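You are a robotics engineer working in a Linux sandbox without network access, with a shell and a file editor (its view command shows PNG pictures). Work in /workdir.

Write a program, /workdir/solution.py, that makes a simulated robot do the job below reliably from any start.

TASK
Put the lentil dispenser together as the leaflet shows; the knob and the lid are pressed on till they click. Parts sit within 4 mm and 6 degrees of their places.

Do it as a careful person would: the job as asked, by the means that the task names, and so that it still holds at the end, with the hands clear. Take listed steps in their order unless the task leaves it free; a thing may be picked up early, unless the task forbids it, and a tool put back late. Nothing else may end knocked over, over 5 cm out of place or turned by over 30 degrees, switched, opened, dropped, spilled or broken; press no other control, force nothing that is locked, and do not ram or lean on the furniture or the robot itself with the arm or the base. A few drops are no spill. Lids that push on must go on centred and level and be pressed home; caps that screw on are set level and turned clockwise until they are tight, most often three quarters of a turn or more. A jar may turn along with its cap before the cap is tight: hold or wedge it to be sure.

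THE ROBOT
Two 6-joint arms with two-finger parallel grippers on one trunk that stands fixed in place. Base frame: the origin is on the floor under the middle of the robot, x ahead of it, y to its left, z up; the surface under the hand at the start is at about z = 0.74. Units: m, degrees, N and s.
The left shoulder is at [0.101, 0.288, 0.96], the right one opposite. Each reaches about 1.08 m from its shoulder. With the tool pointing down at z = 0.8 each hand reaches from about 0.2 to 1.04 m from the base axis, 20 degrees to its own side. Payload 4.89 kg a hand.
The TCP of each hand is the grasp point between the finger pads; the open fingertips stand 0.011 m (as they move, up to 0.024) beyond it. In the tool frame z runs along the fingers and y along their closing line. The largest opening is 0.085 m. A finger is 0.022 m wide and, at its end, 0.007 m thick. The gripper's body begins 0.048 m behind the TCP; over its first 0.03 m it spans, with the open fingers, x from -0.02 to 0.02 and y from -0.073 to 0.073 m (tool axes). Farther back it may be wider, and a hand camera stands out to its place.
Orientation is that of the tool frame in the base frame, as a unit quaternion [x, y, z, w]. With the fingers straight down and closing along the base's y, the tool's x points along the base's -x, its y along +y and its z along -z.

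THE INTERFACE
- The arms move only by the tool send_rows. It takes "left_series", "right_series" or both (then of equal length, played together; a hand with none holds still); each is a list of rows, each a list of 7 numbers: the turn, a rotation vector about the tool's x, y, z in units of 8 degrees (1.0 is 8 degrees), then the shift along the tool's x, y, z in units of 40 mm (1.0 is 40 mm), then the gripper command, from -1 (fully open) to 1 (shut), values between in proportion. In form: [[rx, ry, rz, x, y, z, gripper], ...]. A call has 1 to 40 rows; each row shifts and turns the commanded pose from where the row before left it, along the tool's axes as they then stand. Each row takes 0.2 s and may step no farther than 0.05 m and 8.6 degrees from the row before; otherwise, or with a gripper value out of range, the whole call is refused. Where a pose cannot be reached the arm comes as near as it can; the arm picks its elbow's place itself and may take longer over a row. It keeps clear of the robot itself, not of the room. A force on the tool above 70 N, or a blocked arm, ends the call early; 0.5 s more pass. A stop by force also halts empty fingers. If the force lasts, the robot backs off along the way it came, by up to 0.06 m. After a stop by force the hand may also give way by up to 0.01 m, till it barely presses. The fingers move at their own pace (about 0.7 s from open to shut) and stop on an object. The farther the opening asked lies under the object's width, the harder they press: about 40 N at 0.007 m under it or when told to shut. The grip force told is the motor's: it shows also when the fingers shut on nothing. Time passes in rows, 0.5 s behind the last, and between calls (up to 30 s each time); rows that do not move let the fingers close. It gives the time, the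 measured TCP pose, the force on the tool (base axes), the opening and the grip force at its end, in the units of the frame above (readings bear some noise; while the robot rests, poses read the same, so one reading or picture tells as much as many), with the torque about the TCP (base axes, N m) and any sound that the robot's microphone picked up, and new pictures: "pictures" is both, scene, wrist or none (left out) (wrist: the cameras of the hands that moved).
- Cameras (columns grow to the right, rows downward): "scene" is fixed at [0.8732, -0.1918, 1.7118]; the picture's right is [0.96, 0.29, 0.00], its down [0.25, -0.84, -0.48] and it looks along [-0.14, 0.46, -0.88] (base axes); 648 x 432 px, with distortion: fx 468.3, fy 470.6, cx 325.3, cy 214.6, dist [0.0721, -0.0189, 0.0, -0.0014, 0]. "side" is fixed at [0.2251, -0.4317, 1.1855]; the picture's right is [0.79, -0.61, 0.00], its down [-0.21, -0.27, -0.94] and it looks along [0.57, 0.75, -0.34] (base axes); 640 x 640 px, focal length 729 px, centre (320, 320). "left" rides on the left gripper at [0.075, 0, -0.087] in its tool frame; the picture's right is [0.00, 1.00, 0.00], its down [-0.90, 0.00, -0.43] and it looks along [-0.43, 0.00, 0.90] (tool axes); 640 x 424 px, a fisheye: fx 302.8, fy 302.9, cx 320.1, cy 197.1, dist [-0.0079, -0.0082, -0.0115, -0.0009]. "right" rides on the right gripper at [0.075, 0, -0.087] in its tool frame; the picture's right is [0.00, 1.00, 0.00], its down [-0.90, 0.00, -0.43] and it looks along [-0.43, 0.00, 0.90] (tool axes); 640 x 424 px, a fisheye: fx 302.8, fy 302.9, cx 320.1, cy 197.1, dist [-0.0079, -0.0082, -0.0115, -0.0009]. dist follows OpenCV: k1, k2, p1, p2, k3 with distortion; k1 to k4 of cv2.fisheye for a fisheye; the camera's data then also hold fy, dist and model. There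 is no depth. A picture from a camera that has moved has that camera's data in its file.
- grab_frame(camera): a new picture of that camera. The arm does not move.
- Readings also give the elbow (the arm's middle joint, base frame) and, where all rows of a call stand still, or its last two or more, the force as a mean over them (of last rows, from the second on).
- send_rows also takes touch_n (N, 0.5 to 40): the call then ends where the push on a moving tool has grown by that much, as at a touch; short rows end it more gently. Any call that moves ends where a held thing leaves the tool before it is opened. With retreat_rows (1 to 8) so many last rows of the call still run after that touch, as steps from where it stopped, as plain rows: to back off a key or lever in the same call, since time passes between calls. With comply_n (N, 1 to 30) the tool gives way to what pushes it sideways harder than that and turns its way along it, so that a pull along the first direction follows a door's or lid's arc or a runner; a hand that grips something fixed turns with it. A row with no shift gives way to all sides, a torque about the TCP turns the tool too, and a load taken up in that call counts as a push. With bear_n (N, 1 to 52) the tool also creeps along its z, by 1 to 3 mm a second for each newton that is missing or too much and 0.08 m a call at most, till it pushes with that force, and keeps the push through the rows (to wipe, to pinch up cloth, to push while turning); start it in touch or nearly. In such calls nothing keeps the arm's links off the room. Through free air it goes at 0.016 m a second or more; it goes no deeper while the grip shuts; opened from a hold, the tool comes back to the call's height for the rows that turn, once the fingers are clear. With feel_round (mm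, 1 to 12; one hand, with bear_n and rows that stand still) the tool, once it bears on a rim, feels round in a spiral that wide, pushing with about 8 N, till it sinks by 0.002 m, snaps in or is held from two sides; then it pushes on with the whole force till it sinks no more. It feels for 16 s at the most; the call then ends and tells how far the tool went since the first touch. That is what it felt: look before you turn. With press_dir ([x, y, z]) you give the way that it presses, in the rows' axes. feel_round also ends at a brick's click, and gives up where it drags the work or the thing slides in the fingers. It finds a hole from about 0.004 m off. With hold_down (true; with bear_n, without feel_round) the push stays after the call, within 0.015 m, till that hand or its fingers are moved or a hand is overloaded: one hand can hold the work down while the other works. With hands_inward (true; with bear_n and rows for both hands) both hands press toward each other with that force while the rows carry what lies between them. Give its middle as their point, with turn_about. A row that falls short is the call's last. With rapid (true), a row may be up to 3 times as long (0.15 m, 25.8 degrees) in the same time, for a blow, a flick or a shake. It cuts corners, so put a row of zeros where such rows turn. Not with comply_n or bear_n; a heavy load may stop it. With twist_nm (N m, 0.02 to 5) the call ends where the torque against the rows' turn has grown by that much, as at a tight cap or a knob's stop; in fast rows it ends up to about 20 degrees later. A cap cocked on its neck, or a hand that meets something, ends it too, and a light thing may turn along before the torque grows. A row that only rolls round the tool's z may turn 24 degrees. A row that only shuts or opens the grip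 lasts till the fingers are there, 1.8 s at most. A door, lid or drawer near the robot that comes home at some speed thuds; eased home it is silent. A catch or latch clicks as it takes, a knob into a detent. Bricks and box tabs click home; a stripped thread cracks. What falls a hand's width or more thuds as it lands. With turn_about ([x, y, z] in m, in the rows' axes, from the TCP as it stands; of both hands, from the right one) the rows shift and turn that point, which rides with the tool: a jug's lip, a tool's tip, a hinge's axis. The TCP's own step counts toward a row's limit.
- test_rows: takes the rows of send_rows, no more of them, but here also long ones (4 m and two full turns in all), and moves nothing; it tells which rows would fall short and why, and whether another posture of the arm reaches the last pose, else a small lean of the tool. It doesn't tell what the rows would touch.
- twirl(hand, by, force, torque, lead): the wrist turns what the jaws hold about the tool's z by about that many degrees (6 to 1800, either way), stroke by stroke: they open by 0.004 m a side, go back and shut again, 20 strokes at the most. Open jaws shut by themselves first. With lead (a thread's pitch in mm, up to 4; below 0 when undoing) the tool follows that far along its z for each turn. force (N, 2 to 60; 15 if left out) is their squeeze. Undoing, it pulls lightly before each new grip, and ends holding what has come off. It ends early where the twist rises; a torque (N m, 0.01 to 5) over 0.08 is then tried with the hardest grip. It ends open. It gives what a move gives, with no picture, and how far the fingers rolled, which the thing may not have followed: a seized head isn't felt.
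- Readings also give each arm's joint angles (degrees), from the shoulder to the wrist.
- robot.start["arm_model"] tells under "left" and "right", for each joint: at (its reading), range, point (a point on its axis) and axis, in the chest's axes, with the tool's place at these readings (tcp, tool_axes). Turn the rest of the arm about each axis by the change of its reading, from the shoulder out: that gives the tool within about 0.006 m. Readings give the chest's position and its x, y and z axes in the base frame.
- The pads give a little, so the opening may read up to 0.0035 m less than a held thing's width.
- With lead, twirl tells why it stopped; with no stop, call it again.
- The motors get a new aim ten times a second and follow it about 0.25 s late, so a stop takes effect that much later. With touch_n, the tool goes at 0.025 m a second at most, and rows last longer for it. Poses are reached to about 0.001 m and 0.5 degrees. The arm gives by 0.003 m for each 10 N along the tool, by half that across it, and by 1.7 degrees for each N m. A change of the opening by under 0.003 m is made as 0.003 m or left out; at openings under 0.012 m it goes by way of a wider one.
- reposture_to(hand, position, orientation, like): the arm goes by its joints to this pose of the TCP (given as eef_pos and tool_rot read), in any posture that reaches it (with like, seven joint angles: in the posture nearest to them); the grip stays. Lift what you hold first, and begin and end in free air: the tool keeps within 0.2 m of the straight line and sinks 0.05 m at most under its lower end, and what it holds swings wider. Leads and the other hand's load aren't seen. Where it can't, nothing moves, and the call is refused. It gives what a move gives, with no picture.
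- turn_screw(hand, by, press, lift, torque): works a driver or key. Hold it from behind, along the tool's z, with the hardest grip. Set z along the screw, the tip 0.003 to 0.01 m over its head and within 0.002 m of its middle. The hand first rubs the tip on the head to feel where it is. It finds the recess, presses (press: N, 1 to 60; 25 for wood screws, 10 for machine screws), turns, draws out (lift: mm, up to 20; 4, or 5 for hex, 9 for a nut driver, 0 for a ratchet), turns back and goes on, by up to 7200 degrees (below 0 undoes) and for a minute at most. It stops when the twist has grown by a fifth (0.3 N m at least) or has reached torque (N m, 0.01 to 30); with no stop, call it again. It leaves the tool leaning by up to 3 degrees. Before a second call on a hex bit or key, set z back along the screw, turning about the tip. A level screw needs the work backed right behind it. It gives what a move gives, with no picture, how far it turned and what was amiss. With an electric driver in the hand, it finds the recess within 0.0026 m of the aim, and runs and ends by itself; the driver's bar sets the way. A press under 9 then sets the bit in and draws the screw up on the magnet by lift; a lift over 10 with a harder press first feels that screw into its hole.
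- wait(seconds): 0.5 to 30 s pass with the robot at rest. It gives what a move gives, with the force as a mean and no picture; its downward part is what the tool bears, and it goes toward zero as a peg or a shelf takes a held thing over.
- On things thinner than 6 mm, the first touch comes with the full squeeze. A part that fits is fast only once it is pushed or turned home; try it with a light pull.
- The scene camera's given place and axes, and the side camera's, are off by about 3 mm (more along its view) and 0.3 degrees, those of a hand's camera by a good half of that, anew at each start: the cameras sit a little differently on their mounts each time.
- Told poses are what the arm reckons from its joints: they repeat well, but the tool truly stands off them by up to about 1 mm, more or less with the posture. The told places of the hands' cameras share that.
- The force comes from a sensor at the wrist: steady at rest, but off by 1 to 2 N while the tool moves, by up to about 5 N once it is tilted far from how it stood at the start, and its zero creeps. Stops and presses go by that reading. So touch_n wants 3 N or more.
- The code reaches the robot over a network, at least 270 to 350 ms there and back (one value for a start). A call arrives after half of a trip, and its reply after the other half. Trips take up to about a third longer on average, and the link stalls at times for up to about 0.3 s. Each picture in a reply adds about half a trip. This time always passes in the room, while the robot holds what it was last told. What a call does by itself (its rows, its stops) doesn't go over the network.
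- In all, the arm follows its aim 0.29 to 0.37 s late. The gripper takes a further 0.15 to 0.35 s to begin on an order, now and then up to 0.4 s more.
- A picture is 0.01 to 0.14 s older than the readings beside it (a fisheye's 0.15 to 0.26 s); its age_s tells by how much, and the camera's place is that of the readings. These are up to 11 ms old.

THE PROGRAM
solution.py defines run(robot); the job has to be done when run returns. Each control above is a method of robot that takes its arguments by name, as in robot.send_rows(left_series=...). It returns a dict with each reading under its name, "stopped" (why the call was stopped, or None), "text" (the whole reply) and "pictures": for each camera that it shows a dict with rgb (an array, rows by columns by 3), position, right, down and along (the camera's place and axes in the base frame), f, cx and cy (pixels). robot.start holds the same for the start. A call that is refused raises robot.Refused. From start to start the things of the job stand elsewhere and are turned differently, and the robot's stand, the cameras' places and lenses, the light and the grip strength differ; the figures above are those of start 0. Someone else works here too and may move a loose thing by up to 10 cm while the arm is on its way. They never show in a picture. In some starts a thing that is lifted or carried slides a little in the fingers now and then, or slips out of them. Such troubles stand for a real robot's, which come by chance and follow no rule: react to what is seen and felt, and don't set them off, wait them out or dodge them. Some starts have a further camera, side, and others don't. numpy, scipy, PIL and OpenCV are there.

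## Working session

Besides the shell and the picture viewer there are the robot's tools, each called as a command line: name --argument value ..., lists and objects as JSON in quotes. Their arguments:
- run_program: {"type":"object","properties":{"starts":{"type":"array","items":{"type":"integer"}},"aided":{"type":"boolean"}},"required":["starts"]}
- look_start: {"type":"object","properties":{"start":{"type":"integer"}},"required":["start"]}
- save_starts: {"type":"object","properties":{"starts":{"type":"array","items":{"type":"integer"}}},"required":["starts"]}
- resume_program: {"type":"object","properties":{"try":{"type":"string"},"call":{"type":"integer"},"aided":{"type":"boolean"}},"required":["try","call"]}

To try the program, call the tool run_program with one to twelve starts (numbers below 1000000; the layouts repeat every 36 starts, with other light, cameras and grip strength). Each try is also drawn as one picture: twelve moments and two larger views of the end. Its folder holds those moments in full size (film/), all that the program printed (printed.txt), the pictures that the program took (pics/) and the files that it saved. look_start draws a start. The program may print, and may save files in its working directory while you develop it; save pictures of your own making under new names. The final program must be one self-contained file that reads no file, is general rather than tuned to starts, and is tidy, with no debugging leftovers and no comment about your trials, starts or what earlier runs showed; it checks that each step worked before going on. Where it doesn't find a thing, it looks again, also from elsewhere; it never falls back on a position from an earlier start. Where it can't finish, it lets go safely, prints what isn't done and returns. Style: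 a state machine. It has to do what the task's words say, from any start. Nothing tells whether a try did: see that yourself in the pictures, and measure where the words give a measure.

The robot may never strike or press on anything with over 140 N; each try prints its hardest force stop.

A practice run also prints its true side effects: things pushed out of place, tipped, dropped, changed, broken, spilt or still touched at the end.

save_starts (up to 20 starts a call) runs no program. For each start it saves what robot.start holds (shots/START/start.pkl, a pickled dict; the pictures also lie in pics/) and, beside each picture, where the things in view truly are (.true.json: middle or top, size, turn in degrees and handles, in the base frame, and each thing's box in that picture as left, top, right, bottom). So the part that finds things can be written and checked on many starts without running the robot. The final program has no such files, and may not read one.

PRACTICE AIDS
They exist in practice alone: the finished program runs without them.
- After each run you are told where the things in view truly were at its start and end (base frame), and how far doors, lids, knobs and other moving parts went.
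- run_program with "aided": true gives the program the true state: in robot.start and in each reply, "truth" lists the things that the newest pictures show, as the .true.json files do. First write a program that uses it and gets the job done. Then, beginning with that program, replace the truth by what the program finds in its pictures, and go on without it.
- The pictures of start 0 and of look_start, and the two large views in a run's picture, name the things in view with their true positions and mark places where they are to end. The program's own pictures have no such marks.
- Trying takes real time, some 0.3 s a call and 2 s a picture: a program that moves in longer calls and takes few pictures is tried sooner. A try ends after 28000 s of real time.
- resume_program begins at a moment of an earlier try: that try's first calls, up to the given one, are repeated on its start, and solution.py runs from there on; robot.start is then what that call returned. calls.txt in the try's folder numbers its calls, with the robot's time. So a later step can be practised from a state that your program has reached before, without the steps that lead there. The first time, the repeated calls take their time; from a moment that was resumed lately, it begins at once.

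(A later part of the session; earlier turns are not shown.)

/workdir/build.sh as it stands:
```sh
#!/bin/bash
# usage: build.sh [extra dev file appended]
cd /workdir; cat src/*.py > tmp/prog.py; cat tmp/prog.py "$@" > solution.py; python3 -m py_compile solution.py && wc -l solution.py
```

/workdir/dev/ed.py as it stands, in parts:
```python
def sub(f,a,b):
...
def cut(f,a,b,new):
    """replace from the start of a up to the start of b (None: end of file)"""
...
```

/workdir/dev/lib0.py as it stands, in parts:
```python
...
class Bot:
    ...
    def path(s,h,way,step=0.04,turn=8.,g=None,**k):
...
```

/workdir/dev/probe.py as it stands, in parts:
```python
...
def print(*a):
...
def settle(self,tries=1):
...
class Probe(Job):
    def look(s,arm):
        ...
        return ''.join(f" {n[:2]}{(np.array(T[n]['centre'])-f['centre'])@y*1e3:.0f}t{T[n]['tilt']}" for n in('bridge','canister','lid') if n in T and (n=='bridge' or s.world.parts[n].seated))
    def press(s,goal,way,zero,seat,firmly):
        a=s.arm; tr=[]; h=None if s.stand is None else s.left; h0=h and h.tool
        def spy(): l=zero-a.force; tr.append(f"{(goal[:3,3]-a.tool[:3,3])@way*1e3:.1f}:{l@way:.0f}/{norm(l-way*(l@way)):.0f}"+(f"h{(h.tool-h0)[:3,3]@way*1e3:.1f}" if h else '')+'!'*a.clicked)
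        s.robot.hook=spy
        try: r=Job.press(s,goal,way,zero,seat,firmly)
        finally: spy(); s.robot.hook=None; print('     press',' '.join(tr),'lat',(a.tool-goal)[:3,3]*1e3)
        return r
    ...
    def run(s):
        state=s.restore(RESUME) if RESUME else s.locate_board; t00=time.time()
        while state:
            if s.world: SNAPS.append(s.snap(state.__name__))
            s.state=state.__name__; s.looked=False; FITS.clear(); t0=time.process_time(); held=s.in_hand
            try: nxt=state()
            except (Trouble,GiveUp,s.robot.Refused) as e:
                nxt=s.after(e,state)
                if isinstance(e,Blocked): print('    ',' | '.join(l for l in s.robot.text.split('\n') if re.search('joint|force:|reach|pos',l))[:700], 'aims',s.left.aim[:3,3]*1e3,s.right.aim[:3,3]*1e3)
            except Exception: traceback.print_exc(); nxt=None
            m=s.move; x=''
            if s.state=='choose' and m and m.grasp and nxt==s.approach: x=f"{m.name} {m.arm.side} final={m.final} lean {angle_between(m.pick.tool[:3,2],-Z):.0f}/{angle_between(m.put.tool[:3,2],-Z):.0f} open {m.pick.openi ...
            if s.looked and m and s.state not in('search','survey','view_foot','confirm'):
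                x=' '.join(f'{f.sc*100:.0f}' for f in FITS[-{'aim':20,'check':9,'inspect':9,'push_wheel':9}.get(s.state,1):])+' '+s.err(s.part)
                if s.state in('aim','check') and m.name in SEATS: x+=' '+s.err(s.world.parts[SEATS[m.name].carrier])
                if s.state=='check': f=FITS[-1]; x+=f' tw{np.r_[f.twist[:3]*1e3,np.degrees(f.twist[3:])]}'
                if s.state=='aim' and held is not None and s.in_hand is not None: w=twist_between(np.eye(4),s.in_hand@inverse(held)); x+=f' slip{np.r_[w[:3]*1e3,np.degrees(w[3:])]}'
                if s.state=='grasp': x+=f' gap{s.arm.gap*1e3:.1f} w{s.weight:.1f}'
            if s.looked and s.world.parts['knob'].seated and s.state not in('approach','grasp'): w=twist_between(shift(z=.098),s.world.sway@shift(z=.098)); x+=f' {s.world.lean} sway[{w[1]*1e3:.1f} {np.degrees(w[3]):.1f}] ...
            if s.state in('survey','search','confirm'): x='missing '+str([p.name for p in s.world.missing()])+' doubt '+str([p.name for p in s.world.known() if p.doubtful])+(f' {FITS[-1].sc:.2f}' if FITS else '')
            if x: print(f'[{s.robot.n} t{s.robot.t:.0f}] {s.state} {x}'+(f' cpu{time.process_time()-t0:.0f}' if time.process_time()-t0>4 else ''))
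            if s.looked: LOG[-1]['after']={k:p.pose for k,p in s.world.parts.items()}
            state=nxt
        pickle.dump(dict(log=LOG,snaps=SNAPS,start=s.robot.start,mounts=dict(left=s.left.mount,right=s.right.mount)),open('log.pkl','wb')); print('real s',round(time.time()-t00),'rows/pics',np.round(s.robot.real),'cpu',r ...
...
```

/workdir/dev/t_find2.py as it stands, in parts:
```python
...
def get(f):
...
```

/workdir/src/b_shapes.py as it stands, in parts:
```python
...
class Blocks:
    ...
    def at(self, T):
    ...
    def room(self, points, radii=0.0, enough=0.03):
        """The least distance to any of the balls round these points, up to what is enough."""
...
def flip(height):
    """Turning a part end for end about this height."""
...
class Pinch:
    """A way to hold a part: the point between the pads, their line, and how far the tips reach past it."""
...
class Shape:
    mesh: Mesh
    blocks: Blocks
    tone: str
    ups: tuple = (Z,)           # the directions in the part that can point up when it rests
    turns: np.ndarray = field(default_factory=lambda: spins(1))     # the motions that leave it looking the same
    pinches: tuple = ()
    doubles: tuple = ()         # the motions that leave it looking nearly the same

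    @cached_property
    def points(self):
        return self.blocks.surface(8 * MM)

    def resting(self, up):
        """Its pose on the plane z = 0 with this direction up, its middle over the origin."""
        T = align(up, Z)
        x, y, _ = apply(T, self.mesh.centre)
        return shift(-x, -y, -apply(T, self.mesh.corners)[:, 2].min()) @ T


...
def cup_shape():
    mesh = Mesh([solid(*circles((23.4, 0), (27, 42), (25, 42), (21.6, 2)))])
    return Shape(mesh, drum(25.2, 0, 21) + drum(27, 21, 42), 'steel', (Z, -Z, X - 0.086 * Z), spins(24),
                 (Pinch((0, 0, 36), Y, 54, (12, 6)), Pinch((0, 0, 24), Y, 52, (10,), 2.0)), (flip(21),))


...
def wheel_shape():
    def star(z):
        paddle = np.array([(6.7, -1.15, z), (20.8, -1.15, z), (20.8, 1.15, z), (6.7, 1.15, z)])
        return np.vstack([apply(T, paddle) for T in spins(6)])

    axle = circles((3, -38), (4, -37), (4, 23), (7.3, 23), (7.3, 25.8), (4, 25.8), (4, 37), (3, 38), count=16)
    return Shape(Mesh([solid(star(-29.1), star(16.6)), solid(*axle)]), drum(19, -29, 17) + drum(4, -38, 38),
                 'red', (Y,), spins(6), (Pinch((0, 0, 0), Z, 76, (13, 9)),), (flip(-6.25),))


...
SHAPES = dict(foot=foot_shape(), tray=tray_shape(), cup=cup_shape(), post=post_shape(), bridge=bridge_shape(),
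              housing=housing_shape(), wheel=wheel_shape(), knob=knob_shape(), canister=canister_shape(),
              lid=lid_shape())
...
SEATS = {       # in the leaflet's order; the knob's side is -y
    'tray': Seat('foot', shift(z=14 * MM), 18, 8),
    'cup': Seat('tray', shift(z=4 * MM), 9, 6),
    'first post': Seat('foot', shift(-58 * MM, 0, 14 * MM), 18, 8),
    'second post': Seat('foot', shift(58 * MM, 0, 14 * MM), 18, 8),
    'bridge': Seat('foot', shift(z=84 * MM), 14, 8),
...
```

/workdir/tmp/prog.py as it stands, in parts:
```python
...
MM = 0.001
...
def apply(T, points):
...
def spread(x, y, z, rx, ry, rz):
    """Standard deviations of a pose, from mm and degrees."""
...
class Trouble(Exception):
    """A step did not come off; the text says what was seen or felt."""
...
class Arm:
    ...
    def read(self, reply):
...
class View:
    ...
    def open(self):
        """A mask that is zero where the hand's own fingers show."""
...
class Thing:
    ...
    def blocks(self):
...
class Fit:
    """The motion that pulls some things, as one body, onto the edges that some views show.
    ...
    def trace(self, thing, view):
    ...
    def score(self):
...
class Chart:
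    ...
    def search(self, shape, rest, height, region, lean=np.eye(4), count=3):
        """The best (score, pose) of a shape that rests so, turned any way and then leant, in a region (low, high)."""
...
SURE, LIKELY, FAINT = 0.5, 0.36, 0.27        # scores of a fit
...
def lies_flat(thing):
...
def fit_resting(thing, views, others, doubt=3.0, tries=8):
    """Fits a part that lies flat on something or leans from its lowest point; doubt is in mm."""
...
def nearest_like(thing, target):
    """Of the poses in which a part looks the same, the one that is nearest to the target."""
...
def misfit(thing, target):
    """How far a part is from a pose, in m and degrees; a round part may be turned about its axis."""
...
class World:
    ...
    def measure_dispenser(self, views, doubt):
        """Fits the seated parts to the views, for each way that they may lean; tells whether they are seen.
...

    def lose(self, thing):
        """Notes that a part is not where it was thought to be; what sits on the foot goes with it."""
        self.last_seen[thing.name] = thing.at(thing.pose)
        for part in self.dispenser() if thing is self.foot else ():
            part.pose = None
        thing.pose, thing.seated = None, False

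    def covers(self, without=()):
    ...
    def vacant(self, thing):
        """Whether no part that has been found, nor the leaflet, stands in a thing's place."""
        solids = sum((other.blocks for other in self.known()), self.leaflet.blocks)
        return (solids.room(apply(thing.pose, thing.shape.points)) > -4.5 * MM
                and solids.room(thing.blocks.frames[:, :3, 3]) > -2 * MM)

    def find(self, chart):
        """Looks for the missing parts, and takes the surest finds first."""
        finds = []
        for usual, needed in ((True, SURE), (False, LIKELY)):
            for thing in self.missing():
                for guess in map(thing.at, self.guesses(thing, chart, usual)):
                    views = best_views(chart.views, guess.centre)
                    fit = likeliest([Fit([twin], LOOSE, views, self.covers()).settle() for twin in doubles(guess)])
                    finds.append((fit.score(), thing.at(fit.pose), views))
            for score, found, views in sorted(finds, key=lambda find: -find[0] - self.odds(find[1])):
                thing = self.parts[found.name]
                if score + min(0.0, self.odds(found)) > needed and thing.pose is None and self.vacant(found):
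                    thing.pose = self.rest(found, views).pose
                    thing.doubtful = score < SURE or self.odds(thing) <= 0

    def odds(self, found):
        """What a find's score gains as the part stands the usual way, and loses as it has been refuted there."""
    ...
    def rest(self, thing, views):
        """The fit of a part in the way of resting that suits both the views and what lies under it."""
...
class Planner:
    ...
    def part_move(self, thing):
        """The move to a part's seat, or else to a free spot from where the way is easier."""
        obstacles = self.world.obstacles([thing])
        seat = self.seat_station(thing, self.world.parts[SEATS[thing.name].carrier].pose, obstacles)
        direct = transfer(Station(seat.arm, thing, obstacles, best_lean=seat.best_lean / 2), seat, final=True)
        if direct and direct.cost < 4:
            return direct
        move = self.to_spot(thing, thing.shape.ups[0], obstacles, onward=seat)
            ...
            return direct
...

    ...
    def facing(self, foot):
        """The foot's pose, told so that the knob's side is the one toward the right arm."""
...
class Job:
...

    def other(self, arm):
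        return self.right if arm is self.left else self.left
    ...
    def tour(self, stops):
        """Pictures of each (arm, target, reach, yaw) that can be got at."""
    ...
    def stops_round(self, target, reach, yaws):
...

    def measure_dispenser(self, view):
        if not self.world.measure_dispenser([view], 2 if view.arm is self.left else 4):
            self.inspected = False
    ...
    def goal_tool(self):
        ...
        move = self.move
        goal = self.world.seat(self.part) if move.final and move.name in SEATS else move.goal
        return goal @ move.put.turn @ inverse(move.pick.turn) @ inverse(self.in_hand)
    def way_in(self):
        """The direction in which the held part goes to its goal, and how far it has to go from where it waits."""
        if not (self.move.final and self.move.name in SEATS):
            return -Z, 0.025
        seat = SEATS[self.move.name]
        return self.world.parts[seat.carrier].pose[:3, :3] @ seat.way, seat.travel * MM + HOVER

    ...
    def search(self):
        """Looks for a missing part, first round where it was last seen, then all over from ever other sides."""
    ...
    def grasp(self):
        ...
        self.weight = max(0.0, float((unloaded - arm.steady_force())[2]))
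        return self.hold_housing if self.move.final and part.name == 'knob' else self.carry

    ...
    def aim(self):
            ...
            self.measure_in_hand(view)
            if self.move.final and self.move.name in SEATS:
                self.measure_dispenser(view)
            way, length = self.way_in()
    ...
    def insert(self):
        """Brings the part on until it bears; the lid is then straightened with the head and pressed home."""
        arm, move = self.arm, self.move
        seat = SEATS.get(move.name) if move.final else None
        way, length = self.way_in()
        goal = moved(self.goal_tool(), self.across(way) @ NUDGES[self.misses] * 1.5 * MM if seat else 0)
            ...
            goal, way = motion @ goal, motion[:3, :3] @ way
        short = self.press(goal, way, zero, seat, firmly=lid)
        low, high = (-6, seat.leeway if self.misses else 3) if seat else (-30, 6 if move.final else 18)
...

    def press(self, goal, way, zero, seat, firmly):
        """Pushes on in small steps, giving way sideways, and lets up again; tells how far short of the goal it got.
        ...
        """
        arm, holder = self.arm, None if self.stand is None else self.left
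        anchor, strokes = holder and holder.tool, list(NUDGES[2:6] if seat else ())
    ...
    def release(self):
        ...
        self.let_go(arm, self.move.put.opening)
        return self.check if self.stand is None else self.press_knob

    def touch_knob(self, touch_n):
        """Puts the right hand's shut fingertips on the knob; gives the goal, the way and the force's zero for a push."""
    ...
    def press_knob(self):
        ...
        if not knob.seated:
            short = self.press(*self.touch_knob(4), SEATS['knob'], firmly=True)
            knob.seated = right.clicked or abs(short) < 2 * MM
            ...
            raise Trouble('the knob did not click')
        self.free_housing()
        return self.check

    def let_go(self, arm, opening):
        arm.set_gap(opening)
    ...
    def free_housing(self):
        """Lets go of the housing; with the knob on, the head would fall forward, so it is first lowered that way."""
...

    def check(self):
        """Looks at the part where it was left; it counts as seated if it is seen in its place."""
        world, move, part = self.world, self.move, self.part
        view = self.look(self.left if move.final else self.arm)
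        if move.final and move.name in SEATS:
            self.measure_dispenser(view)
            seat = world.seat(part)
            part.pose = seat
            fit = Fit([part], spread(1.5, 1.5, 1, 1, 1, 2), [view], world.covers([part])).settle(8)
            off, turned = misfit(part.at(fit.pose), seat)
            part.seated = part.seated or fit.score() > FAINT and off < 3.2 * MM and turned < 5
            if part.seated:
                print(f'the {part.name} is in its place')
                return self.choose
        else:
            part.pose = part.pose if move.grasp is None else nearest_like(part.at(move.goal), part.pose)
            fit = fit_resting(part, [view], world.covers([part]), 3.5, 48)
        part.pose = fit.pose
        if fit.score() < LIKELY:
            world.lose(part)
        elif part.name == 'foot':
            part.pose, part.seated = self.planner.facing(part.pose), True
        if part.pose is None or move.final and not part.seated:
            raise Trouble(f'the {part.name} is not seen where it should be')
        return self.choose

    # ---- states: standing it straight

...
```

View /workdir/tmp/v.png

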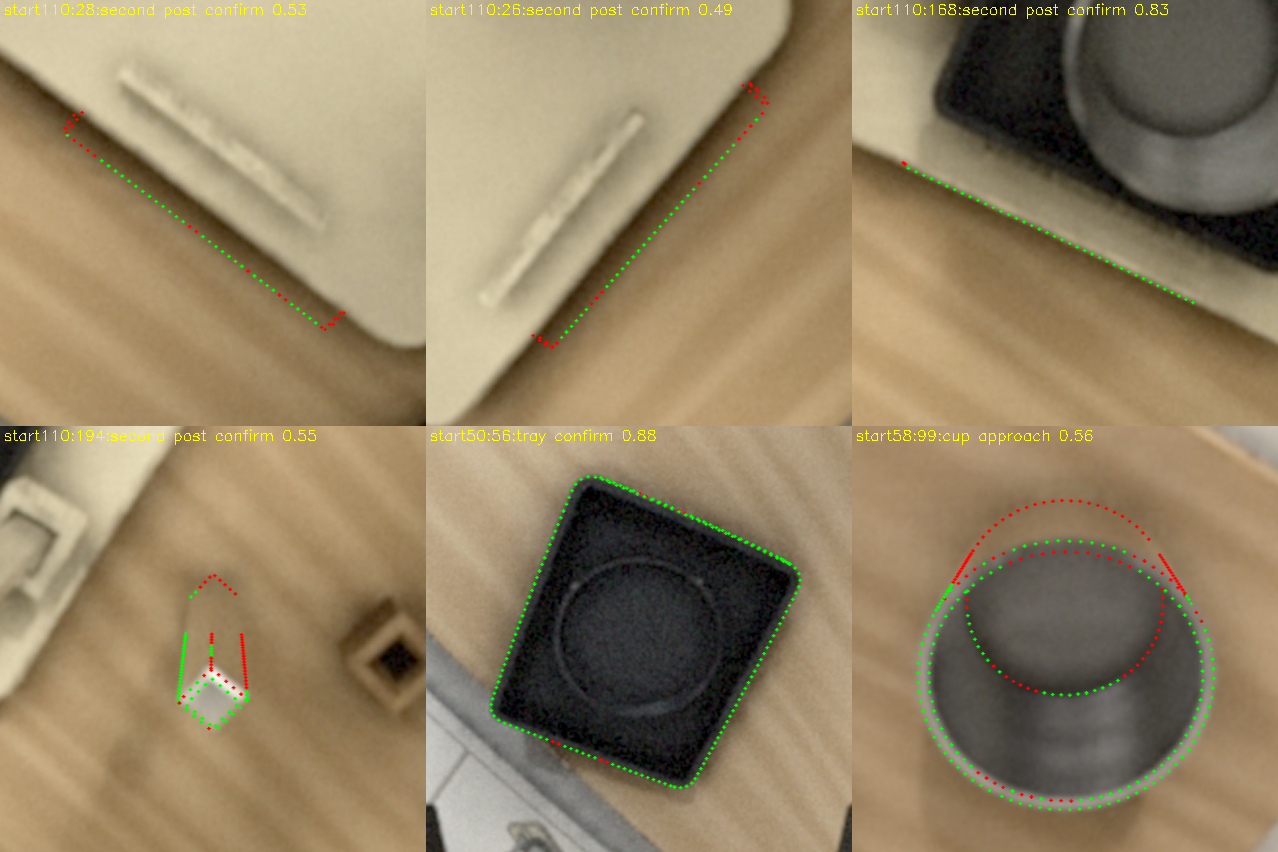

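```bash
cd /workdir && sed -n 1,260p src/d_vision.py; cat dev/t_find2.py
```

```text
# ------------------------------------------------------------------ vision

TABLE_Z, BOARD_Z = 0.74, 0.756
BOARD_SIZE = np.array([0.30, 0.77])
CAMERA = pose((0.075, 0, -0.0875), turn(Y, -25.49)[:3, :3] @ turn(Z, 90)[:3, :3])     # in the tool frame


class View:
    """A picture with its camera's place and, for a hand camera, the hand as it then stood."""

    def __init__(self, picture, arm=None):
        self.picture, self.arm = picture, arm
        axes = np.array([picture['right'], picture['down'], picture['along']], float).T
        self.told = pose(picture['position'], Rotation.from_matrix(axes).as_matrix())
        self.image = cv2.GaussianBlur(picture['rgb'].astype(np.float32), (0, 0), 0.7)
        self.tool = self.told @ inverse(CAMERA)
        self.hands = [(gripper_at(arm.gap).mesh, self.tool)] if arm else []
        self.floor = 0.25 * float(np.percentile(self.image[::4, ::4], 75))      # contrast is judged above this

    @property
    def camera(self):
        return self.told @ shift(*self.arm.mount) if self.arm else self.told

    def pixels(self, q):
        """Where points given in the camera's frame show."""
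        picture = self.picture
        k = picture.get('dist', np.zeros(5))
        off_axis = np.maximum(norm(q[..., :2]), 1e-9)
        t = np.arctan2(off_axis, q[..., 2])
        if picture.get('model') == 'fisheye':
            r = np.where(t < 1.08, t * (1 + t ** 2 * (k[0] + t ** 2 * (k[1] + t ** 2 * (k[2] + t ** 2 * k[3])))), 9)
        else:
            r = np.tan(np.minimum(t, 0.9))
            r = r * (1 + r ** 2 * (k[0] + r ** 2 * k[1]))
        focal = (picture['f'], picture.get('fy', picture['f']))
        return q[..., :2] * (r / off_axis)[..., None] * focal + (picture['cx'], picture['cy'])

    def project(self, points):
        return self.pixels(apply(inverse(self.camera), points))

    def framed(self, pixels, border=5):
        height, width = self.image.shape[:2]
        return ((pixels > border) & (pixels < (width - border, height - border))).all(-1)

    def sample(self, pixels, image=None):
        pixels = pixels.astype(np.float32)
        return cv2.remap(self.image if image is None else image, pixels[..., 0], pixels[..., 1], cv2.INTER_LINEAR)

    def rays(self, step):
        """The directions, in the frame of a hand's camera, of every step-th pixel."""
        height, width = self.image.shape[:2]
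        middle = (self.picture['cx'], self.picture['cy'])
        grid = np.stack(np.meshgrid(np.arange(step // 2, width, step), np.arange(step // 2, height, step)), -1) - middle
        angles = np.linspace(0, 1.07, 200)
        radii = self.pixels(np.c_[np.sin(angles), 0 * angles, np.cos(angles)])[:, 0] - middle[0]
        t = np.interp(norm(grid), radii, angles)[..., None]
        return np.concatenate([unit(grid) * np.sin(t), np.cos(t)], -1)

    @cached_property
    def open(self):
        """A mask that is zero where the hand's own fingers show."""
        if self.arm is None:
            return np.ones(self.image.shape[:2], np.float32)
        rays, eye = self.rays(4), CAMERA @ shift(*self.arm.mount)
        covered = self.hands[0][0].hides(eye[:3, 3], apply(eye, rays.reshape(-1, 3))).reshape(rays.shape[:2])
        mask = cv2.resize(np.float32(~covered), self.image.shape[1::-1], interpolation=cv2.INTER_NEAREST)
        return cv2.erode(mask, np.ones((15, 15), np.uint8))

    def shows(self, point):
        pixel = self.project(point[None, None])
        return bool(self.framed(pixel, 20).all() and self.sample(pixel, self.open).all())

    def plan(self, corner, size, cell, height):
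        """The picture as seen from above on a level plane (rows along x), and where that is valid."""
        x, y = np.meshgrid(*(c + cell * np.arange(n) for c, n in zip(corner, size)), indexing='ij')
        pixels = self.project(np.stack([x, y, np.full_like(x, height)], -1))
        return self.sample(pixels), self.sample(pixels, self.open) * self.framed(pixels)


def best_views(views, point):
    """The nearest views of a point, all from one hand, since the two arms do not quite agree."""
    near = sorted((view for view in views if view.shows(point)), key=lambda view: norm(view.camera[:3, 3] - point))
    return [view for view in near if view.arm is near[0].arm][:3]


def warmth(rgb):
    return (rgb[..., 0] - rgb[..., 2]) / (rgb[..., 0] + rgb[..., 2] + 12)


def find_board(views):
    """The board's pose, as the rectangle that is warmer in colour than what lies round it, and by how much."""
    corner, cell, size = np.array([0.3, -0.6]), 5 * MM, (200, 360)
    inner = np.round(BOARD_SIZE / cell).astype(int) // 2 * 2 + 1
    contrast, weight = 0, 1e-6
    for view in views:
        rgb, valid = view.plan(corner, size, cell, BOARD_Z)
        layers = np.dstack([warmth(rgb) * valid, valid])
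        core, whole, wide = (cv2.boxFilter(layers, -1, tuple(inner[::-1] + extra), normalize=False,
                                           borderType=cv2.BORDER_CONSTANT) for extra in (-10, 0, 10))
        rim, surround = whole - core, wide - whole
        seen = np.minimum(rim[..., 1], surround[..., 1])
        contrast += seen * (rim[..., 0] / (rim[..., 1] + 1) - surround[..., 0] / (surround[..., 1] + 1))
        weight += seen
    score = contrast / (weight + 1000)
    best = np.unravel_index(score.argmax(), size)
    return shift(*(corner + cell * np.array(best)), BOARD_Z), float(score[best])


@dataclass(eq=False)
class Thing:
    name: str
    shape: Shape
    pose: np.ndarray = None     # None while it is not known where it is
    seated: bool = False
    doubtful: bool = False      # whether it was found in an odd pose or faintly, and wants a closer look

    def at(self, T):
        return Thing(self.name, self.shape, T)

    @property
    def centre(self):
        return apply(self.pose, self.shape.mesh.centre)

    @property
    def blocks(self):
        return self.shape.blocks.at(self.pose)


@dataclass
class Trace:
    """Points on the edges of a thing that should show in a view, in the thing's frame."""
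    thing: Thing
    view: View
    points: np.ndarray
    directions: np.ndarray
    inward: np.ndarray          # +1 or -1 on the outline, by the side that the thing is on; else 0
    trust: np.ndarray           # how surely an edge shows there


GUESSES = np.vstack([np.zeros(6), 3.4 * qmc.Halton(6, scramble=False).random(61)[1:] - 1.7])


class Fit:
    """The motion that pulls some things, as one body, onto the edges that some views show.

    slop is how far they may be off, along and about the axes of frame; others are the things that may hide them.
    """

    def __init__(self, things, slop, views, others=(), frame=None):
        self.things, self.slop, self.views, self.others = [copy(thing) for thing in things], slop, views, others
        self.frame = pose(things[0].centre) if frame is None else frame
        self.twist = np.zeros(6)
        self.retrace()

    @property
    def motion(self):
        return twisted(self.frame, self.twist) @ inverse(self.frame)

    @property
    def pose(self):
        return self.motion @ self.things[0].pose

    def retrace(self):
        self.traces = [trace for trace in starmap(self.trace, product(self.things, self.views)) if trace]

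    def trace(self, thing, view):
        T, mesh, eye = self.motion @ thing.pose, thing.shape.mesh, view.camera[:3, 3]
        own_eye = apply(inverse(T), eye)
        pixel = norm(own_eye - mesh.centre) / view.picture['f']
        if not view.framed(view.project(apply(T, mesh.corners))).any():
            return None
        points, directions = mesh.contour(own_eye, max(3 * pixel, mesh.radius / 25))
        across = np.cross(unit(points - own_eye), directions)
        world = apply(T, points)
        shown = (norm(across) > 0.3) & view.framed(view.project(world), 8)
        covers = [(other.shape.mesh, self.motion @ other.pose) for other in self.things if other is not thing]
        for cover, place in covers + [(other.shape.mesh, other.pose) for other in self.others] + view.hands:
            to_cover, to_own = apply(place, cover.centre) - eye, apply(T, mesh.centre) - eye
            apart = np.radians(angle_between(to_cover, to_own))
            if apart < 1.2 * (cover.radius / norm(to_cover) + mesh.radius / norm(to_own)):
                shown[shown] = ~cover.hides(apply(inverse(place), eye), apply(inverse(place), world[shown]))
        if shown.sum() < 12:
            return None
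        points, across = points[shown], unit(across[shown])
        sides = [mesh.depth(own_eye, points + side * 1.5 * pixel * across) < 9 for side in (1, -1)]
        inward = sides[0].astype(int) - sides[1]
        trust = np.where(inward != 0, 1.0, (sides[0] & sides[1]) * (0.0 if thing.shape.tone == 'dark' else 0.4))
        return Trace(thing, view, points, directions[shown], inward, trust)

    def measure(self, trace, radius):
        """How far off, in pixels, the nearest fitting edge lies at each point, and how plain it is.

        Also gives the points, and how many pixels each goes across its edge for a shift along x, y and z.
        """
        view, T = trace.view, self.motion @ trace.thing.pose
        points, along, camera = apply(T, trace.points), trace.directions @ T[:3, :3].T, view.camera
        across = unit(np.cross(points - camera[:3, 3], along))
        pixels, ahead, aside = view.project(np.stack([points, points + 1e-5 * along, points + 1e-5 * across]))
        tangent = unit(ahead - pixels)
        normal = tangent[:, ::-1] * (1, -1)
        gain = dot(aside - pixels, normal) / 1e-5
        normal *= np.sign(gain)[:, None]
        steps = 0.5 * np.arange(-int(2 * radius) - 3, int(2 * radius) + 4)
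        comb = pixels[:, None] + steps[:, None] * normal[:, None]
        strands = [view.sample(comb + k * tangent[:, None]) for k in (-1.5, 0, 1.5)]
        profile = sum(strands) / 3
        rise = (profile[:, 4:] - profile[:, :-4])
        level = profile[:, 2:-2].mean(2) + view.floor
        strength = norm(rise) / level
        lengthwise = norm(strands[2] - strands[0])[:, 2:-2] / level
        if trace.thing.shape.tone == 'dark':
            strength = strength * (rise.sum(2) * trace.inward[:, None] <= 0)
        before, here, after = strength[:, :-2], strength[:, 1:-1], strength[:, 2:]
        plain = np.clip((here - 0.8 * lengthwise[:, 1:-1]) / 0.16, 0, 1.5) * ((here >= before) & (here > after))
        at = np.arange(len(points)), (plain * np.exp(-1.2 * (steps[3:-3] / radius) ** 2)).argmax(1)
        peak = 0.5 * (before - after)[at] / np.minimum((before - 2 * here + after)[at], -1e-6)
        offset = steps[3:-3][at[1]] + 0.5 * np.clip(peak, -0.5, 0.5)
        return offset, np.minimum(plain[at], 1), points, across * np.abs(gain)[:, None]

    def refine(self, radii):
        """A step of weighted least squares for each radius, in pixels, within which edges are looked for."""
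        for radius in radii:
            frame = twisted(self.frame, self.twist)
            matrix, pull = np.diag(self.slop ** -2), -self.twist / self.slop ** 2
            for trace in self.traces:
                offset, plain, points, gain = self.measure(trace, radius)
                weight = 0.5 * np.sqrt(plain * (0.15 + trace.trust)) / (1 + (offset / (0.3 * radius + 0.2)) ** 2)
                rows = np.c_[gain @ frame[:3, :3], np.cross(points - frame[:3, 3], gain) @ frame[:3, :3]]
                rows = rows * weight[:, None]
                matrix, pull = matrix + rows.T @ rows, pull + rows.T @ (offset * weight)
            self.twist = self.twist + np.linalg.solve(matrix, pull)

    def attempt(self, twist, radii):
        self.twist = twist
        self.refine(radii)
        return self.score() - 0.002 * norm(self.twist / self.slop) ** 2, self.twist

    def settle(self, tries=1):
        """Refines so many guesses from within the slop, then some round the best, and goes on with the best of all."""
        results = [self.attempt(guess * self.slop, (6, 4, 3, 2.5, 2)) for guess in GUESSES[:tries]]
        best = max(results, key=lambda result: result[0])[1]
        results += [self.attempt(best + 0.5 * guess * self.slop, (4, 3, 2)) for guess in GUESSES[1:tries]]
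        self.twist = max(results, key=lambda result: result[0])[1]
        self.retrace()
        self.refine((3, 2, 2, 1.5))
        return self

    def tally(self):
        """How many of the edge points in sight the pictures bear out, and how many there are."""
        found, expected = 0.0, 0.0
        for trace in self.traces:
            offset, plain, _, _ = self.measure(trace, 2)
            found += trace.trust @ (plain * np.exp(-0.5 * (offset / 1.1) ** 4))
            expected += trace.trust.sum()
        return found, expected

    def score(self):
        found, expected = self.tally()
"""re-runs the survey's find on logged probe runs"""
import sys; sys.path[:0]=['/workdir/dev']
from data import *
np.set_printoptions(suppress=True)
def surveys():
    for f in sorted(glob.glob('/workdir/runs/01[34]*/survey.pkl'))+sorted(glob.glob('/workdir/runs/0[2-9]*/log.pkl')):
        yield f
def get(f):
    if f.endswith('survey.pkl'): return survey(f)
    d=load(f); E=[e for e in d['log'] if e['state']=='survey']
    if not E or not E[0]['truth']: return None
    r=Rb(); r.start=d['start']; A={s:Arm(r,s) for s in('left','right')}
    B,sc=find_board([View(p,A.get(k)) for k,p in r.start['pictures'].items()])
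    V=[View(e['pic'],A[e['side']]) for e in E]
    return r,list(A.values()),B,V,list({(t['name'],tuple(t['centre'])):t for e in E for t in e['truth']}.values())
if __name__=='__main__':
  F=[f for f in surveys() if re.search(sys.argv[1],f)]; F=list({re.search('start(\\d+)',f)[1]:f for f in F}.values())
  for f in F[int(sys.argv[2])::int(sys.argv[3])]:
    g=get(f)
    if not g: continue
    r,A,B,V,T=g; t0=time.time()
    for a in A: aim_camera(a,[v for v in V if v.arm is a][:3])
    W=World(B); W.measure_furniture(View(r.start['pictures']['scene']),V[3:]); ch=Chart(V,W.board.pose); W.mark_cloth(ch); W.find(ch)
    out=f.split('/')[3][4:]+f' {time.time()-t0:.0f}s'
    for p in W.parts.values():
        if p.pose is None: out+=f' {p.name}:MISSING'; continue
        e=error(p,T); sc=Fit([p],LOOSE,best_views(V,p.centre),W.covers([p])).score()
        out+=f' {p.name[:2]}{sc*100:.0f}'+'?'*bool(p.doubtful)+(' !'+str(e.round()) if e is not None and(norm(e[:3])>4.5 or abs(e[3])>5 or abs(e[4]-e[5])>4) else '')
    print(out,flush=True)
```

```bash
cd /workdir && sed -n 260,383p src/d_vision.py; (OMP_NUM_THREADS=1 python3 dev/t_find2.py . 0 2 > tmp/f0.txt 2>&1 & OMP_NUM_THREADS=1 python3 dev/t_find2.py . 1 2 > tmp/f1.txt 2>&1; wait); cat tmp/f0.txt tmp/f1.txt | sed -e 's/  */ /g'
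```

```text
        found, expected = self.tally()
        return found / (expected + 6)

    def evidence(self):
        """For comparing poses of one thing: unlike the score, it does not favour those that show few edges."""
        found, expected = self.tally()
        return found - 0.3 * expected


def aim_camera(arm, views):
    """Finds how the camera sits on its mount from the open finger pads in its pictures; tells how well that fits."""
    arm.mount, own = np.zeros(3), [copy(view) for view in views]
    for view in own:
        view.told, view.hands = CAMERA, []
    fit = Fit([Thing('pads', PADS, np.eye(4))], spread(1.8, 1.8, 3, 0.01, 0.01, 0.01), own).settle(60)
    arm.mount = -fit.twist[:3] @ CAMERA[:3, :3]
    return fit


BINS = 8                        # directions of edges
TONES = ('dark', 'red', 'pale')


def features(view, board):
    """For each pixel: how plainly a level edge of each heading runs there, how well it has each tone, and 1."""
    image = view.image
    gx, gy = (cv2.Sobel(image, -1, *order) / 4 for order in ((1, 0), (0, 1)))
    xx, yy, xy = dot(gx, gx), dot(gy, gy), dot(gx, gy)
    slant = 0.5 * np.arctan2(2 * xy, xx - yy)[..., None]
    strength = np.sqrt(np.hypot(2 * xy, xx - yy)) / (image.mean(2) + view.floor)
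    rays = view.rays(1) @ view.camera[:3, :3].T
    tangent = np.cos(slant) * np.gradient(rays, axis=0) - np.sin(slant) * np.gradient(rays, axis=1)
    plane = np.cross(rays, tangent)
    course = np.arctan2(plane[..., 0], -plane[..., 1])
    plain = np.clip((strength - 0.05) / 0.2, 0, 1)
    layers = [cv2.dilate(np.float32(plain * np.cos(course - np.pi * k / BINS) ** 12), np.ones((3, 3), np.uint8))
              for k in range(BINS)]
    layers = [cv2.GaussianBlur(layer - 0.5 * sum(layers) / BINS, (0, 0), 1.0) for layer in layers]
    rgb, valid = view.plan(board[:2, 3] - BOARD_SIZE / 2, (30, 77), 0.01, BOARD_Z)
    wood = rgb[valid > 0] if (valid > 0).sum() > 50 else image.reshape(-1, 3)
    red, green, blue = np.moveaxis(image / np.median(wood[warmth(wood) >= np.median(warmth(wood))], axis=0), -1, 0)
    tones = ((0.5 - red) / 0.2, (red - 1.6 * green) / 0.12, (blue - 1.15) / 0.3)
    return np.float32(np.dstack([*layers, *np.clip(tones, 0, 1), 1 + 0 * red]) * view.open[..., None])


class Chart:
    """What some views agree on, level by level above the table: the ground on which parts are searched for."""
    CELL, LEVEL = 2.5 * MM, 4 * MM

    def __init__(self, views, board):
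        self.views, self.maps = views, [features(view, board) for view in views]
        self.corner, self.size = board[:2, 3] - (0.27, 0.6), (270, 500)
        self.levels = {}

    def level(self, index):
        if index not in self.levels:
            x, y = np.meshgrid(*(c + self.CELL * (5 * np.arange(n // 5) + 2) for c, n in zip(self.corner, self.size)),
                               indexing='ij')
            points = np.stack([x, y, np.full_like(x, TABLE_Z + self.LEVEL * index)], -1)
            total = 0
            for view, layers in zip(self.views, self.maps):
                pixels, reach = view.project(points), norm(points - view.camera[:3, 3])
                inside = cv2.erode(np.float32(view.framed(pixels)), np.ones((3, 3), np.uint8))
                pixels, weight = (cv2.resize(np.float32(a), self.size[::-1]) for a in (pixels, inside * (0.3 / reach) ** 4))
                total = total + view.sample(pixels, layers) * weight[..., None]
            self.levels[index] = np.ascontiguousarray(np.moveaxis(total[..., :-1] / (total[..., -1:] + 0.25), -1, 0))
        return self.levels[index]

    def marks(self, shape, T):
        """The marks that a shape in the pose T leaves on the chart: points, their layers and their weights."""
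        mesh = shape.mesh
        eye = apply(inverse(T), apply(T, mesh.centre) + 2 * Z)
        points, directions = mesh.contour(eye, mesh.radius / 7)
        directions = directions @ T[:3, :3].T
        level = np.abs(directions[:, 2]) < 0.7
        if shape.tone == 'dark':
            across = unit(np.cross(points - eye, directions @ T[:3, :3])) * 4 * MM
            level &= np.maximum(mesh.depth(eye, points + across), mesh.depth(eye, points - across)) > 9
        points, courses = apply(T, points[level]), np.arctan2(directions[level, 1], directions[level, 0])
        spots = apply(T, mesh.centre) + mesh.radius * np.array(list(product(*[np.linspace(-0.8, 0.8, 8)] * 2, [0])))
        depth = mesh.depth(eye, apply(inverse(T), spots))
        top = apply(T, eye)
        spots = (top + (spots - top) * depth[:, None])[depth < 9]
        return points, courses, spots if shape.tone in TONES + ('clear',) else spots[:0]

    def search(self, shape, rest, height, region, lean=np.eye(4), count=3):
        """The best (score, pose) of a shape that rests so, turned any way and then leant, in a region (low, high)."""
        points, courses, spots = self.marks(shape, rest)
        tone = BINS + TONES.index(shape.tone if shape.tone in TONES else 'pale')
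        turns = rest @ shape.turns @ inverse(rest)
        period = 360 / sum(turns[:, 2, 2] > 0.999)
        step = np.degrees(4 * MM / norm(points[:, :2]).max())
        yaws = [0.0] if period < 20 else np.arange(0, period, period / np.ceil(period / step))
        margin = int(shape.mesh.radius / self.CELL) + 12
        low, high = (np.clip(((edge - self.corner) / self.CELL).astype(int), margin, np.array(self.size) - margin)
                     for edge in region)
        if (high <= low).any():
            return []
        best, poses = np.full(high - low, -1, np.float32), []
        which = np.zeros(high - low, int)
        for yaw in yaws:
            T = lean @ turn(Z, yaw)
            T = shift(z=height - apply(T @ rest, shape.mesh.corners)[:, 2].min()) @ T
            poses.append(T @ rest)
            layers = np.round((courses + np.radians(yaw)) / np.pi * BINS).astype(int) % BINS
            score = self.gather(apply(T, points), layers, low, high)
            if len(spots):
                score = score * (0.3 + 0.7 * self.gather(apply(T, spots), np.full(len(spots), tone), low, high))
            which[score > best] = len(poses) - 1
            best = np.maximum(best, score)
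        found = []
        for _ in range(count):
            i, j = np.unravel_index(best.argmax(), best.shape)
            found.append((float(best[i, j]), shift(*(self.corner + self.CELL * (low + (i, j)))) @ poses[which[i, j]]))
            best[max(0, i - 6):i + 7, max(0, j - 6):j + 7] = -1
        return found

    def gather(self, points, layers, low, high):
        total = np.zeros(high - low, np.float32)
        cells = np.round(points[:, :2] / self.CELL).astype(int)
        levels = np.round((points[:, 2] - TABLE_Z) / self.LEVEL).astype(int)
        for (i, j), level, layer in zip(cells, levels, layers):
            total += self.level(level)[layer, low[0] + i:high[0] + i, low[1] + j:high[1] + j]
        return total / len(points)
start0 20s fo83 tr79 cu68 fi74 se59 br69 ho71 wh68 kn68 ![ 2. -5. -0. 0. 0. 0.] ca83 li76
start17 21s fo69 tr60 cu45 fi61 se56 br63 ho72 wh56 kn56? ca74 li95
start40 17s fo79 tr79 cu67 fi69 se64 br72 ho67 wh68 kn82 ca81 li87
start48 20s fo74 tr67 cu56 fi70 se59 br67 ho68 wh65 kn58 ca81 li81
start57 16s fo81 tr72 cu51 fi66 se62 br64 ho66 wh59 kn60 ca77 li75
start65 20s fo68 tr67 cu42 fi52 se54 br56 ho68 wh58 kn60 ca77 li79
start9 16s fo79 tr68 cu50? ![ 1. 1. -0. 0. 180. 0.] fi65 ![ 0. -0. 0. 5. 0. 0.] se54 br65 ho69 wh59 kn73 ca83 li73
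start107 20s fo82 tr75 cu61 fi58 se52? br69 ho65 wh70 kn70 ca65 li85
start80 17s fo77 tr71 cu44 fi58 se45 br60 ho61 wh64 kn73 ca85 li87
start93 16s fo79 tr71 cu52? ![ -1. 1. 0. 0. 180. 0.] fi57 se56 br57 ho54 wh61 kn66 ca82 li81
start111 17s fo80 tr85 cu56 fi66 se63 br68 ho69 wh68 kn74 ca83 li86
start114 16s fo83 tr79 cu73 fi68 se58 br68 ho76 wh52 kn82 ca76 li85
start118 22s fo76 tr75 cu52 fi66 se63 br69 ho73 wh64 kn72 ca82 li79
start120 19s fo64 tr67 ![-0. 6. 0. 0. 0. 0.] cu54 fi65 se57 br66 ho62 wh58 kn72 ca86 li94
start49 16s fo76 tr79 cu56 fi70 se62 br70 ho71 wh69 kn59 ca84 li84
start52 16s fo72 tr74 cu46 fi65 se59 br62 ho62 wh64 kn65 ca80 li91
start55 20s fo77 tr74 cu61 fi67 se59 br69 ho68 wh66 kn80 ca84 li94
start59 16s fo76 tr69 cu56 fi65 se53 br63 ho58 wh63 kn64 ca79 li81
start15 19s fo75 tr72 cu56 fi69 se55 br65 ho62? ![ -1. -1. -0. -85. 90. 90.] wh62 kn72 ca83 li86
start26 18s fo71 tr68 cu49 fi70 se60 br67 ho68 wh66 kn71 ca80 li59
start44 16s fo84 tr78 cu57 fi67 se57 br65 ho72 wh55 kn66 ca76 li69
start56 14s fo73 tr92 cu53 fi63 se59 br68 ho62 wh60 kn68 ca82 li80
start60 20s fo79 tr69 cu72 fi64 se55 br73 ho57 wh66 kn77 ca81 li92
start71 21s fo76 tr84 cu58 fi69 se53 br70 ho68 wh65 kn70 ca75 li82
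start1 16s fo74 tr74 cu57 fi68 se58 br68 ho64 wh64 kn65 ca86 li90
start100 16s fo78 tr70 cu50 fi71 se61 br69 ho75 wh71 kn79 ca82 li95
start76 17s fo73 tr78 cu63 fi62 se51 br61 ho74 wh33 kn86 ca83 li92
start92 15s fo78 tr57 cu40? fi61 se54 br61 ho62 wh57 kn70 ca81 li84
start110 19s fo71 tr42 cu45? ![ -1. 0. -0. 0. 180. 0.] fi60 se42? ![ 134. -126. -37. 43. 90. 0.] br58 ho58 wh72 kn73 ca81 li84
start113 18s fo81 tr90 cu55 fi69 se68 br68 ho72 wh65 kn74 ca83 li67
start115 19s fo75 tr69 cu46 fi67 se52 br63 ho59 wh60 kn74 ca79 li90
start119 14s fo70 tr55 cu58 fi66 se57 br62 ho60 wh60 kn83 ca83 li92
start45 18s fo71 tr64 cu46 ![ 1. 3. -13. 0. 8. 0.] fi62 se49 br62 ho58 wh64 kn75 ca83 li81
start50 19s fo78 tr58 ![ 1. -3. -6. 1. 9. 0.] cu49 fi62 se54 br62 ho71 wh62 kn79 ca86 li74
start54 17s fo76 tr81 cu62 fi70 se67 br74 ho72 wh64 kn73 ca75 li69
start58 18s fo79 tr50 cu50? ![ -0. 0. 0. 0. 180. 0.] fi61 se44? br63 ho63 wh62 kn69 ca81 li77
```

```bash
cd /workdir && python3 - <<'E'
import glob,re,collections
S=collections.defaultdict(list)
for f in glob.glob('runs/02[89]*/trace.txt')+glob.glob('runs/03*/trace.txt'):
    L=open(f).read().split('\n')
    for i,l in enumerate(L):
        m=re.match(r'\[\d+ t\d+\] (check|approach|grasp) ([\d ]+) ([a-z]+)\[',l)
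        if m and (m[1]!='check' or 'in its place' in L[i-1]): S[m[1],m[3]].append(int(m[2].split()[-1]))
        if m and m[1]=='check' and 'in its place' in L[i-1]:
            w=re.search(r'tw\[(.*?)\]',l); w=[float(x) for x in w[1].split()]; S['tw',m[3]].append(round(sum(x*x for x in w[:3])**.5,1)); S['tower',m[3]].append(max(map(int,m[2].split()[:-1][:5])))
for k in sorted(S): v=sorted(S[k]); print(k,len(v),v[::-1][:4] if k[0]=='tw' else v[:5],v[len(v)//2])
E
```

```text
('approach', 'brid') 31 [52, 52, 56, 57, 60] 65
('approach', 'cani') 30 [74, 75, 75, 75, 76] 82
('approach', 'cup') 33 [37, 38, 39, 40, 40] 45
('approach', 'firs') 27 [55, 56, 56, 57, 57] 63
('approach', 'foot') 22 [64, 66, 67, 68, 69] 72
('approach', 'hous') 37 [53, 55, 55, 55, 56] 62
('approach', 'knob') 40 [48, 53, 54, 56, 57] 70
('approach', 'lid') 30 [67, 75, 75, 75, 78] 91
('approach', 'seco') 33 [50, 52, 55, 56, 57] 63
('approach', 'tray') 29 [53, 59, 76, 79, 81] 87
('approach', 'whee') 27 [44, 46, 46, 47, 47] 52
('check', 'brid') 26 [45, 51, 52, 53, 53] 59
('check', 'cani') 25 [45, 61, 62, 63, 66] 74
('check', 'cup') 26 [38, 44, 45, 45, 46] 55
('check', 'firs') 26 [45, 57, 57, 59, 59] 67
('check', 'hous') 26 [68, 70, 70, 71, 71] 76
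('check', 'knob') 25 [29, 37, 44, 44, 44] 73
('check', 'seco') 26 [35, 50, 55, 55, 56] 66
('check', 'tray') 26 [60, 62, 66, 66, 68] 78
('check', 'whee') 26 [38, 38, 39, 39, 40] 47
('grasp', 'brid') 31 [58, 60, 61, 62, 62] 69
('grasp', 'cani') 30 [52, 52, 59, 60, 61] 71
('grasp', 'cup') 33 [38, 52, 54, 55, 56] 66
('grasp', 'firs') 27 [49, 52, 52, 55, 56] 61
('grasp', 'foot') 22 [58, 61, 63, 64, 64] 69
('grasp', 'hous') 36 [50, 58, 58, 59, 61] 72
('grasp', 'knob') 39 [44, 49, 49, 50, 50] 62
('grasp', 'lid') 28 [70, 70, 72, 82, 86] 92
('grasp', 'seco') 33 [48, 51, 53, 55, 56] 62
('grasp', 'tray') 27 [43, 66, 67, 68, 68] 74
('grasp', 'whee') 27 [41, 57, 57, 58, 61] 68
('tower', 'brid') 26 [52, 63, 65, 65, 66] 71
('tower', 'cani') 25 [45, 46, 48, 50, 50] 54
('tower', 'cup') 26 [59, 61, 61, 61, 62] 67
('tower', 'firs') 26 [55, 55, 56, 57, 57] 60
('tower', 'hous') 26 [51, 53, 53, 54, 54] 57
('tower', 'knob') 25 [50, 50, 50, 50, 51] 58
('tower', 'seco') 26 [52, 53, 55, 58, 58] 66
('tower', 'tray') 26 [75, 75, 76, 76, 77] 81
('tower', 'whee') 26 [60, 60, 61, 62, 64] 73
('tw', 'brid') 26 [1.7, 1.2, 1.2, 1.0] 0.7
('tw', 'cani') 25 [2.1, 1.7, 1.7, 1.7] 1.2
('tw', 'cup') 26 [2.3, 2.1, 2.0, 1.9] 1.1
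('tw', 'firs') 26 [1.2, 0.9, 0.9, 0.9] 0.6
('tw', 'hous') 26 [1.6, 1.3, 1.3, 1.2] 0.9
('tw', 'knob') 25 [2.5, 2.0, 2.0, 1.7] 1.0
('tw', 'seco') 26 [1.6, 1.5, 1.2, 0.8] 0.4
('tw', 'tray') 26 [1.1, 0.9, 0.9, 0.8] 0.5
('tw', 'whee') 26 [1.8, 1.6, 1.6, 1.6] 1.3
```

```bash
cd /workdir && cat > tmp/e2.py <<'E'
import sys; sys.path[:0]=['/workdir/dev']
from ed import *
sub('b','''    doubles: tuple = ()         # the motions that leave it looking nearly the same
''','''    doubles: tuple = ()         # the motions that leave it looking nearly the same
    plainness: float = 1.0      # the share of its edges that can be expected to show
''')
sub('b',"Pinch((0, 0, 24), Y, 52, (10,), 2.0)), (flip(21),))","Pinch((0, 0, 24), Y, 52, (10,), 2.0)), (flip(21),), 0.8)")
sub('b',"(13, 9)),), (flip(-6.25),))","(13, 9)),), (flip(-6.25),), 0.85)")
sub('d',"expected += trace.trust.sum()","expected += trace.trust.sum() * trace.thing.shape.plainness")
sub('e','''        return (solids.room(apply(thing.pose, thing.shape.points)) > -4.5 * MM
                and solids.room(thing.blocks.frames[:, :3, 3]) > -2 * MM)
''','''        return (solids.room(apply(thing.pose, thing.shape.points)) > -4.5 * MM
                and solids.room(thing.blocks.frames[:, :3, 3]) > (MM if thing.shape is SHAPES['post'] else -2 * MM))
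''')
sub('e','''                    thing.pose = self.rest(found, views).pose
                    thing.doubtful = score < SURE or self.odds(thing) <= 0
''','''                    found.pose = self.rest(found, views).pose
                    if self.vacant(found):
                        thing.pose = found.pose
                        thing.doubtful = score < SURE or self.odds(thing) <= 0 or not lies_flat(thing)
''')
sub('e','''    def lose(self, thing):''','''    def seen_seated(self, thing, views):
        """Whether the views show a part in its seat; if not, it gets the pose near there that they show, or is lost."""
        seat = self.seat(thing)
        fit = Fit([thing.at(seat)], spread(1.5, 1.5, 1, 1, 1, 2), views, self.covers([thing])).settle(8)
        off, turned = misfit(thing.at(fit.pose), seat)
        thing.seated = thing.seated or fit.score() > FAINT and off < 3.2 * MM and turned < 5
        thing.pose = seat if thing.seated else fit.pose
        if not thing.seated and fit.score() < LIKELY:
            self.lose(thing)
        return thing.seated

    def lose(self, thing):''')
sub('g','''    def measure_dispenser(self, view):
        if not self.world.measure_dispenser([view], 2 if view.arm is self.left else 4):''','''    def measure_dispenser(self, *views):
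        if not (views and self.world.measure_dispenser(views, 2 if views[0].arm is self.left else 4)):''')
cut('g','    def check(self):','    # ---- states: standing it straight','''    def check(self):
        """Looks at a part that was put down, or at the foot where it is to stay."""
        world, move, part = self.world, self.move, self.part
        view = self.look(self.arm)
        part.pose = part.pose if move.grasp is None else nearest_like(part.at(move.goal), part.pose)
        fit = fit_resting(part, [view], world.covers([part]), 3.5, 48)
        part.pose = fit.pose
        if fit.score() < LIKELY:
            world.lose(part)
            raise Trouble(f'the {part.name} is not seen where it should be')
        if part is world.foot:
            part.pose, part.seated = self.planner.facing(part.pose), move.final
        return self.choose

    def check_seat(self):
        """Looks whether a part is in its place, if need be from other sides."""
        world, part = self.world, self.part
        for yaws in ((), (-70, 70)):
            stops = self.stops_round(world.seat(part)[:3, 3], 0.23, yaws)
            views = self.tour(stops) if stops else [self.look(self.left)]
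            self.measure_dispenser(*views)
            if world.seen_seated(part, views):
                print(f'the {part.name} is in its place')
                return self.choose
        raise Trouble(f'the {part.name} is not seen in its place')

''')
sub('g','''        return self.check if self.stand is None else self.press_knob
''','''        return self.press_knob if self.stand else self.check_seat if self.seat else self.check
''')
sub('g','''        self.free_housing()
        return self.check

''','''        self.free_housing()
        return self.check_seat

''')
sub('g','''    def other(self, arm):''','''    @property
    def seat(self):
        """The seat that the present move goes to, if it goes to one."""
        return SEATS.get(self.move.name) if self.move.final else None

    def other(self, arm):''')
sub('g',"self.world.seat(self.part) if move.final and move.name in SEATS else move.goal","self.world.seat(self.part) if self.seat else move.goal")
sub('g','''        if not (self.move.final and self.move.name in SEATS):
            return -Z, 0.025
        seat = SEATS[self.move.name]
''','''        seat = self.seat
        if not seat:
            return -Z, 0.025
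''')
sub('g','''            if self.move.final and self.move.name in SEATS:
''','''            if self.seat:
''')
sub('g','''        arm, move = self.arm, self.move
        seat = SEATS.get(move.name) if move.final else None
''','''        arm, move, seat = self.arm, self.move, self.seat
''')
sub('g',"return self.hold_housing if self.move.final and part.name == 'knob' else self.carry","return self.hold_housing if self.seat is SEATS['knob'] else self.carry")
sub('g',"short = self.press(goal, way, zero, seat, firmly=lid)","short = self.press(goal, way, zero, firmly=lid)")
sub('g',"def press(self, goal, way, zero, seat, firmly):","def press(self, goal, way, zero, firmly):")
sub('g',"arm, holder = self.arm, None if self.stand is None else self.left","arm, seat, holder = self.arm, self.seat, self.stand and self.left")
sub('g',"self.press(*self.touch_knob(4), SEATS['knob'], firmly=True)","self.press(*self.touch_knob(4), firmly=True)")
E
python3 tmp/e2.py && sed -i "s/def press(s,goal,way,zero,seat,firmly):/def press(s,goal,way,zero,firmly):/; s/Job.press(s,goal,way,zero,seat,firmly)/Job.press(s,goal,way,zero,firmly)/; s/'check':9,/'check_seat':9,/; s/s.state in('aim','check') and/s.state in('aim','check_seat') and/; s/if s.state=='check': f=/if s.state=='check_seat' and FITS: f=/" dev/probe.py && ./build.sh dev/probe.py && python3 dev/t_find2.py 'start(110|50|45|76|58)' 0 1
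```

```text
2356 solution.py
start76 16s fo73 tr78 cu78? fi62 se51 br61? ho74 wh38 kn86 ca83 li92
start110 19s fo71 tr42 cu55? ![ -1.   0.  -0.   0. 180.   0.] fi60 se42? ![ 134. -126.  -37.   43.   90.    0.] br58? ho58 wh84 kn73 ca81 li84
start45 17s fo71 tr64 cu55? ![ -0.  -2. -11.   0.  16.   0.] fi62 se49 br62? ho58 wh75 kn75 ca83 li81
start50 19s fo78 tr58? ![ 1. -3. -6.  1.  9.  0.] cu60 fi62 se54 br62? ho71 wh73 kn79 ca86 li74
start58 17s fo79 tr50 cu62? ![ -0.   0.   0.   0. 180.   0.] fi61 se44? br63 ho63 wh73 kn69 ca81 li77
```

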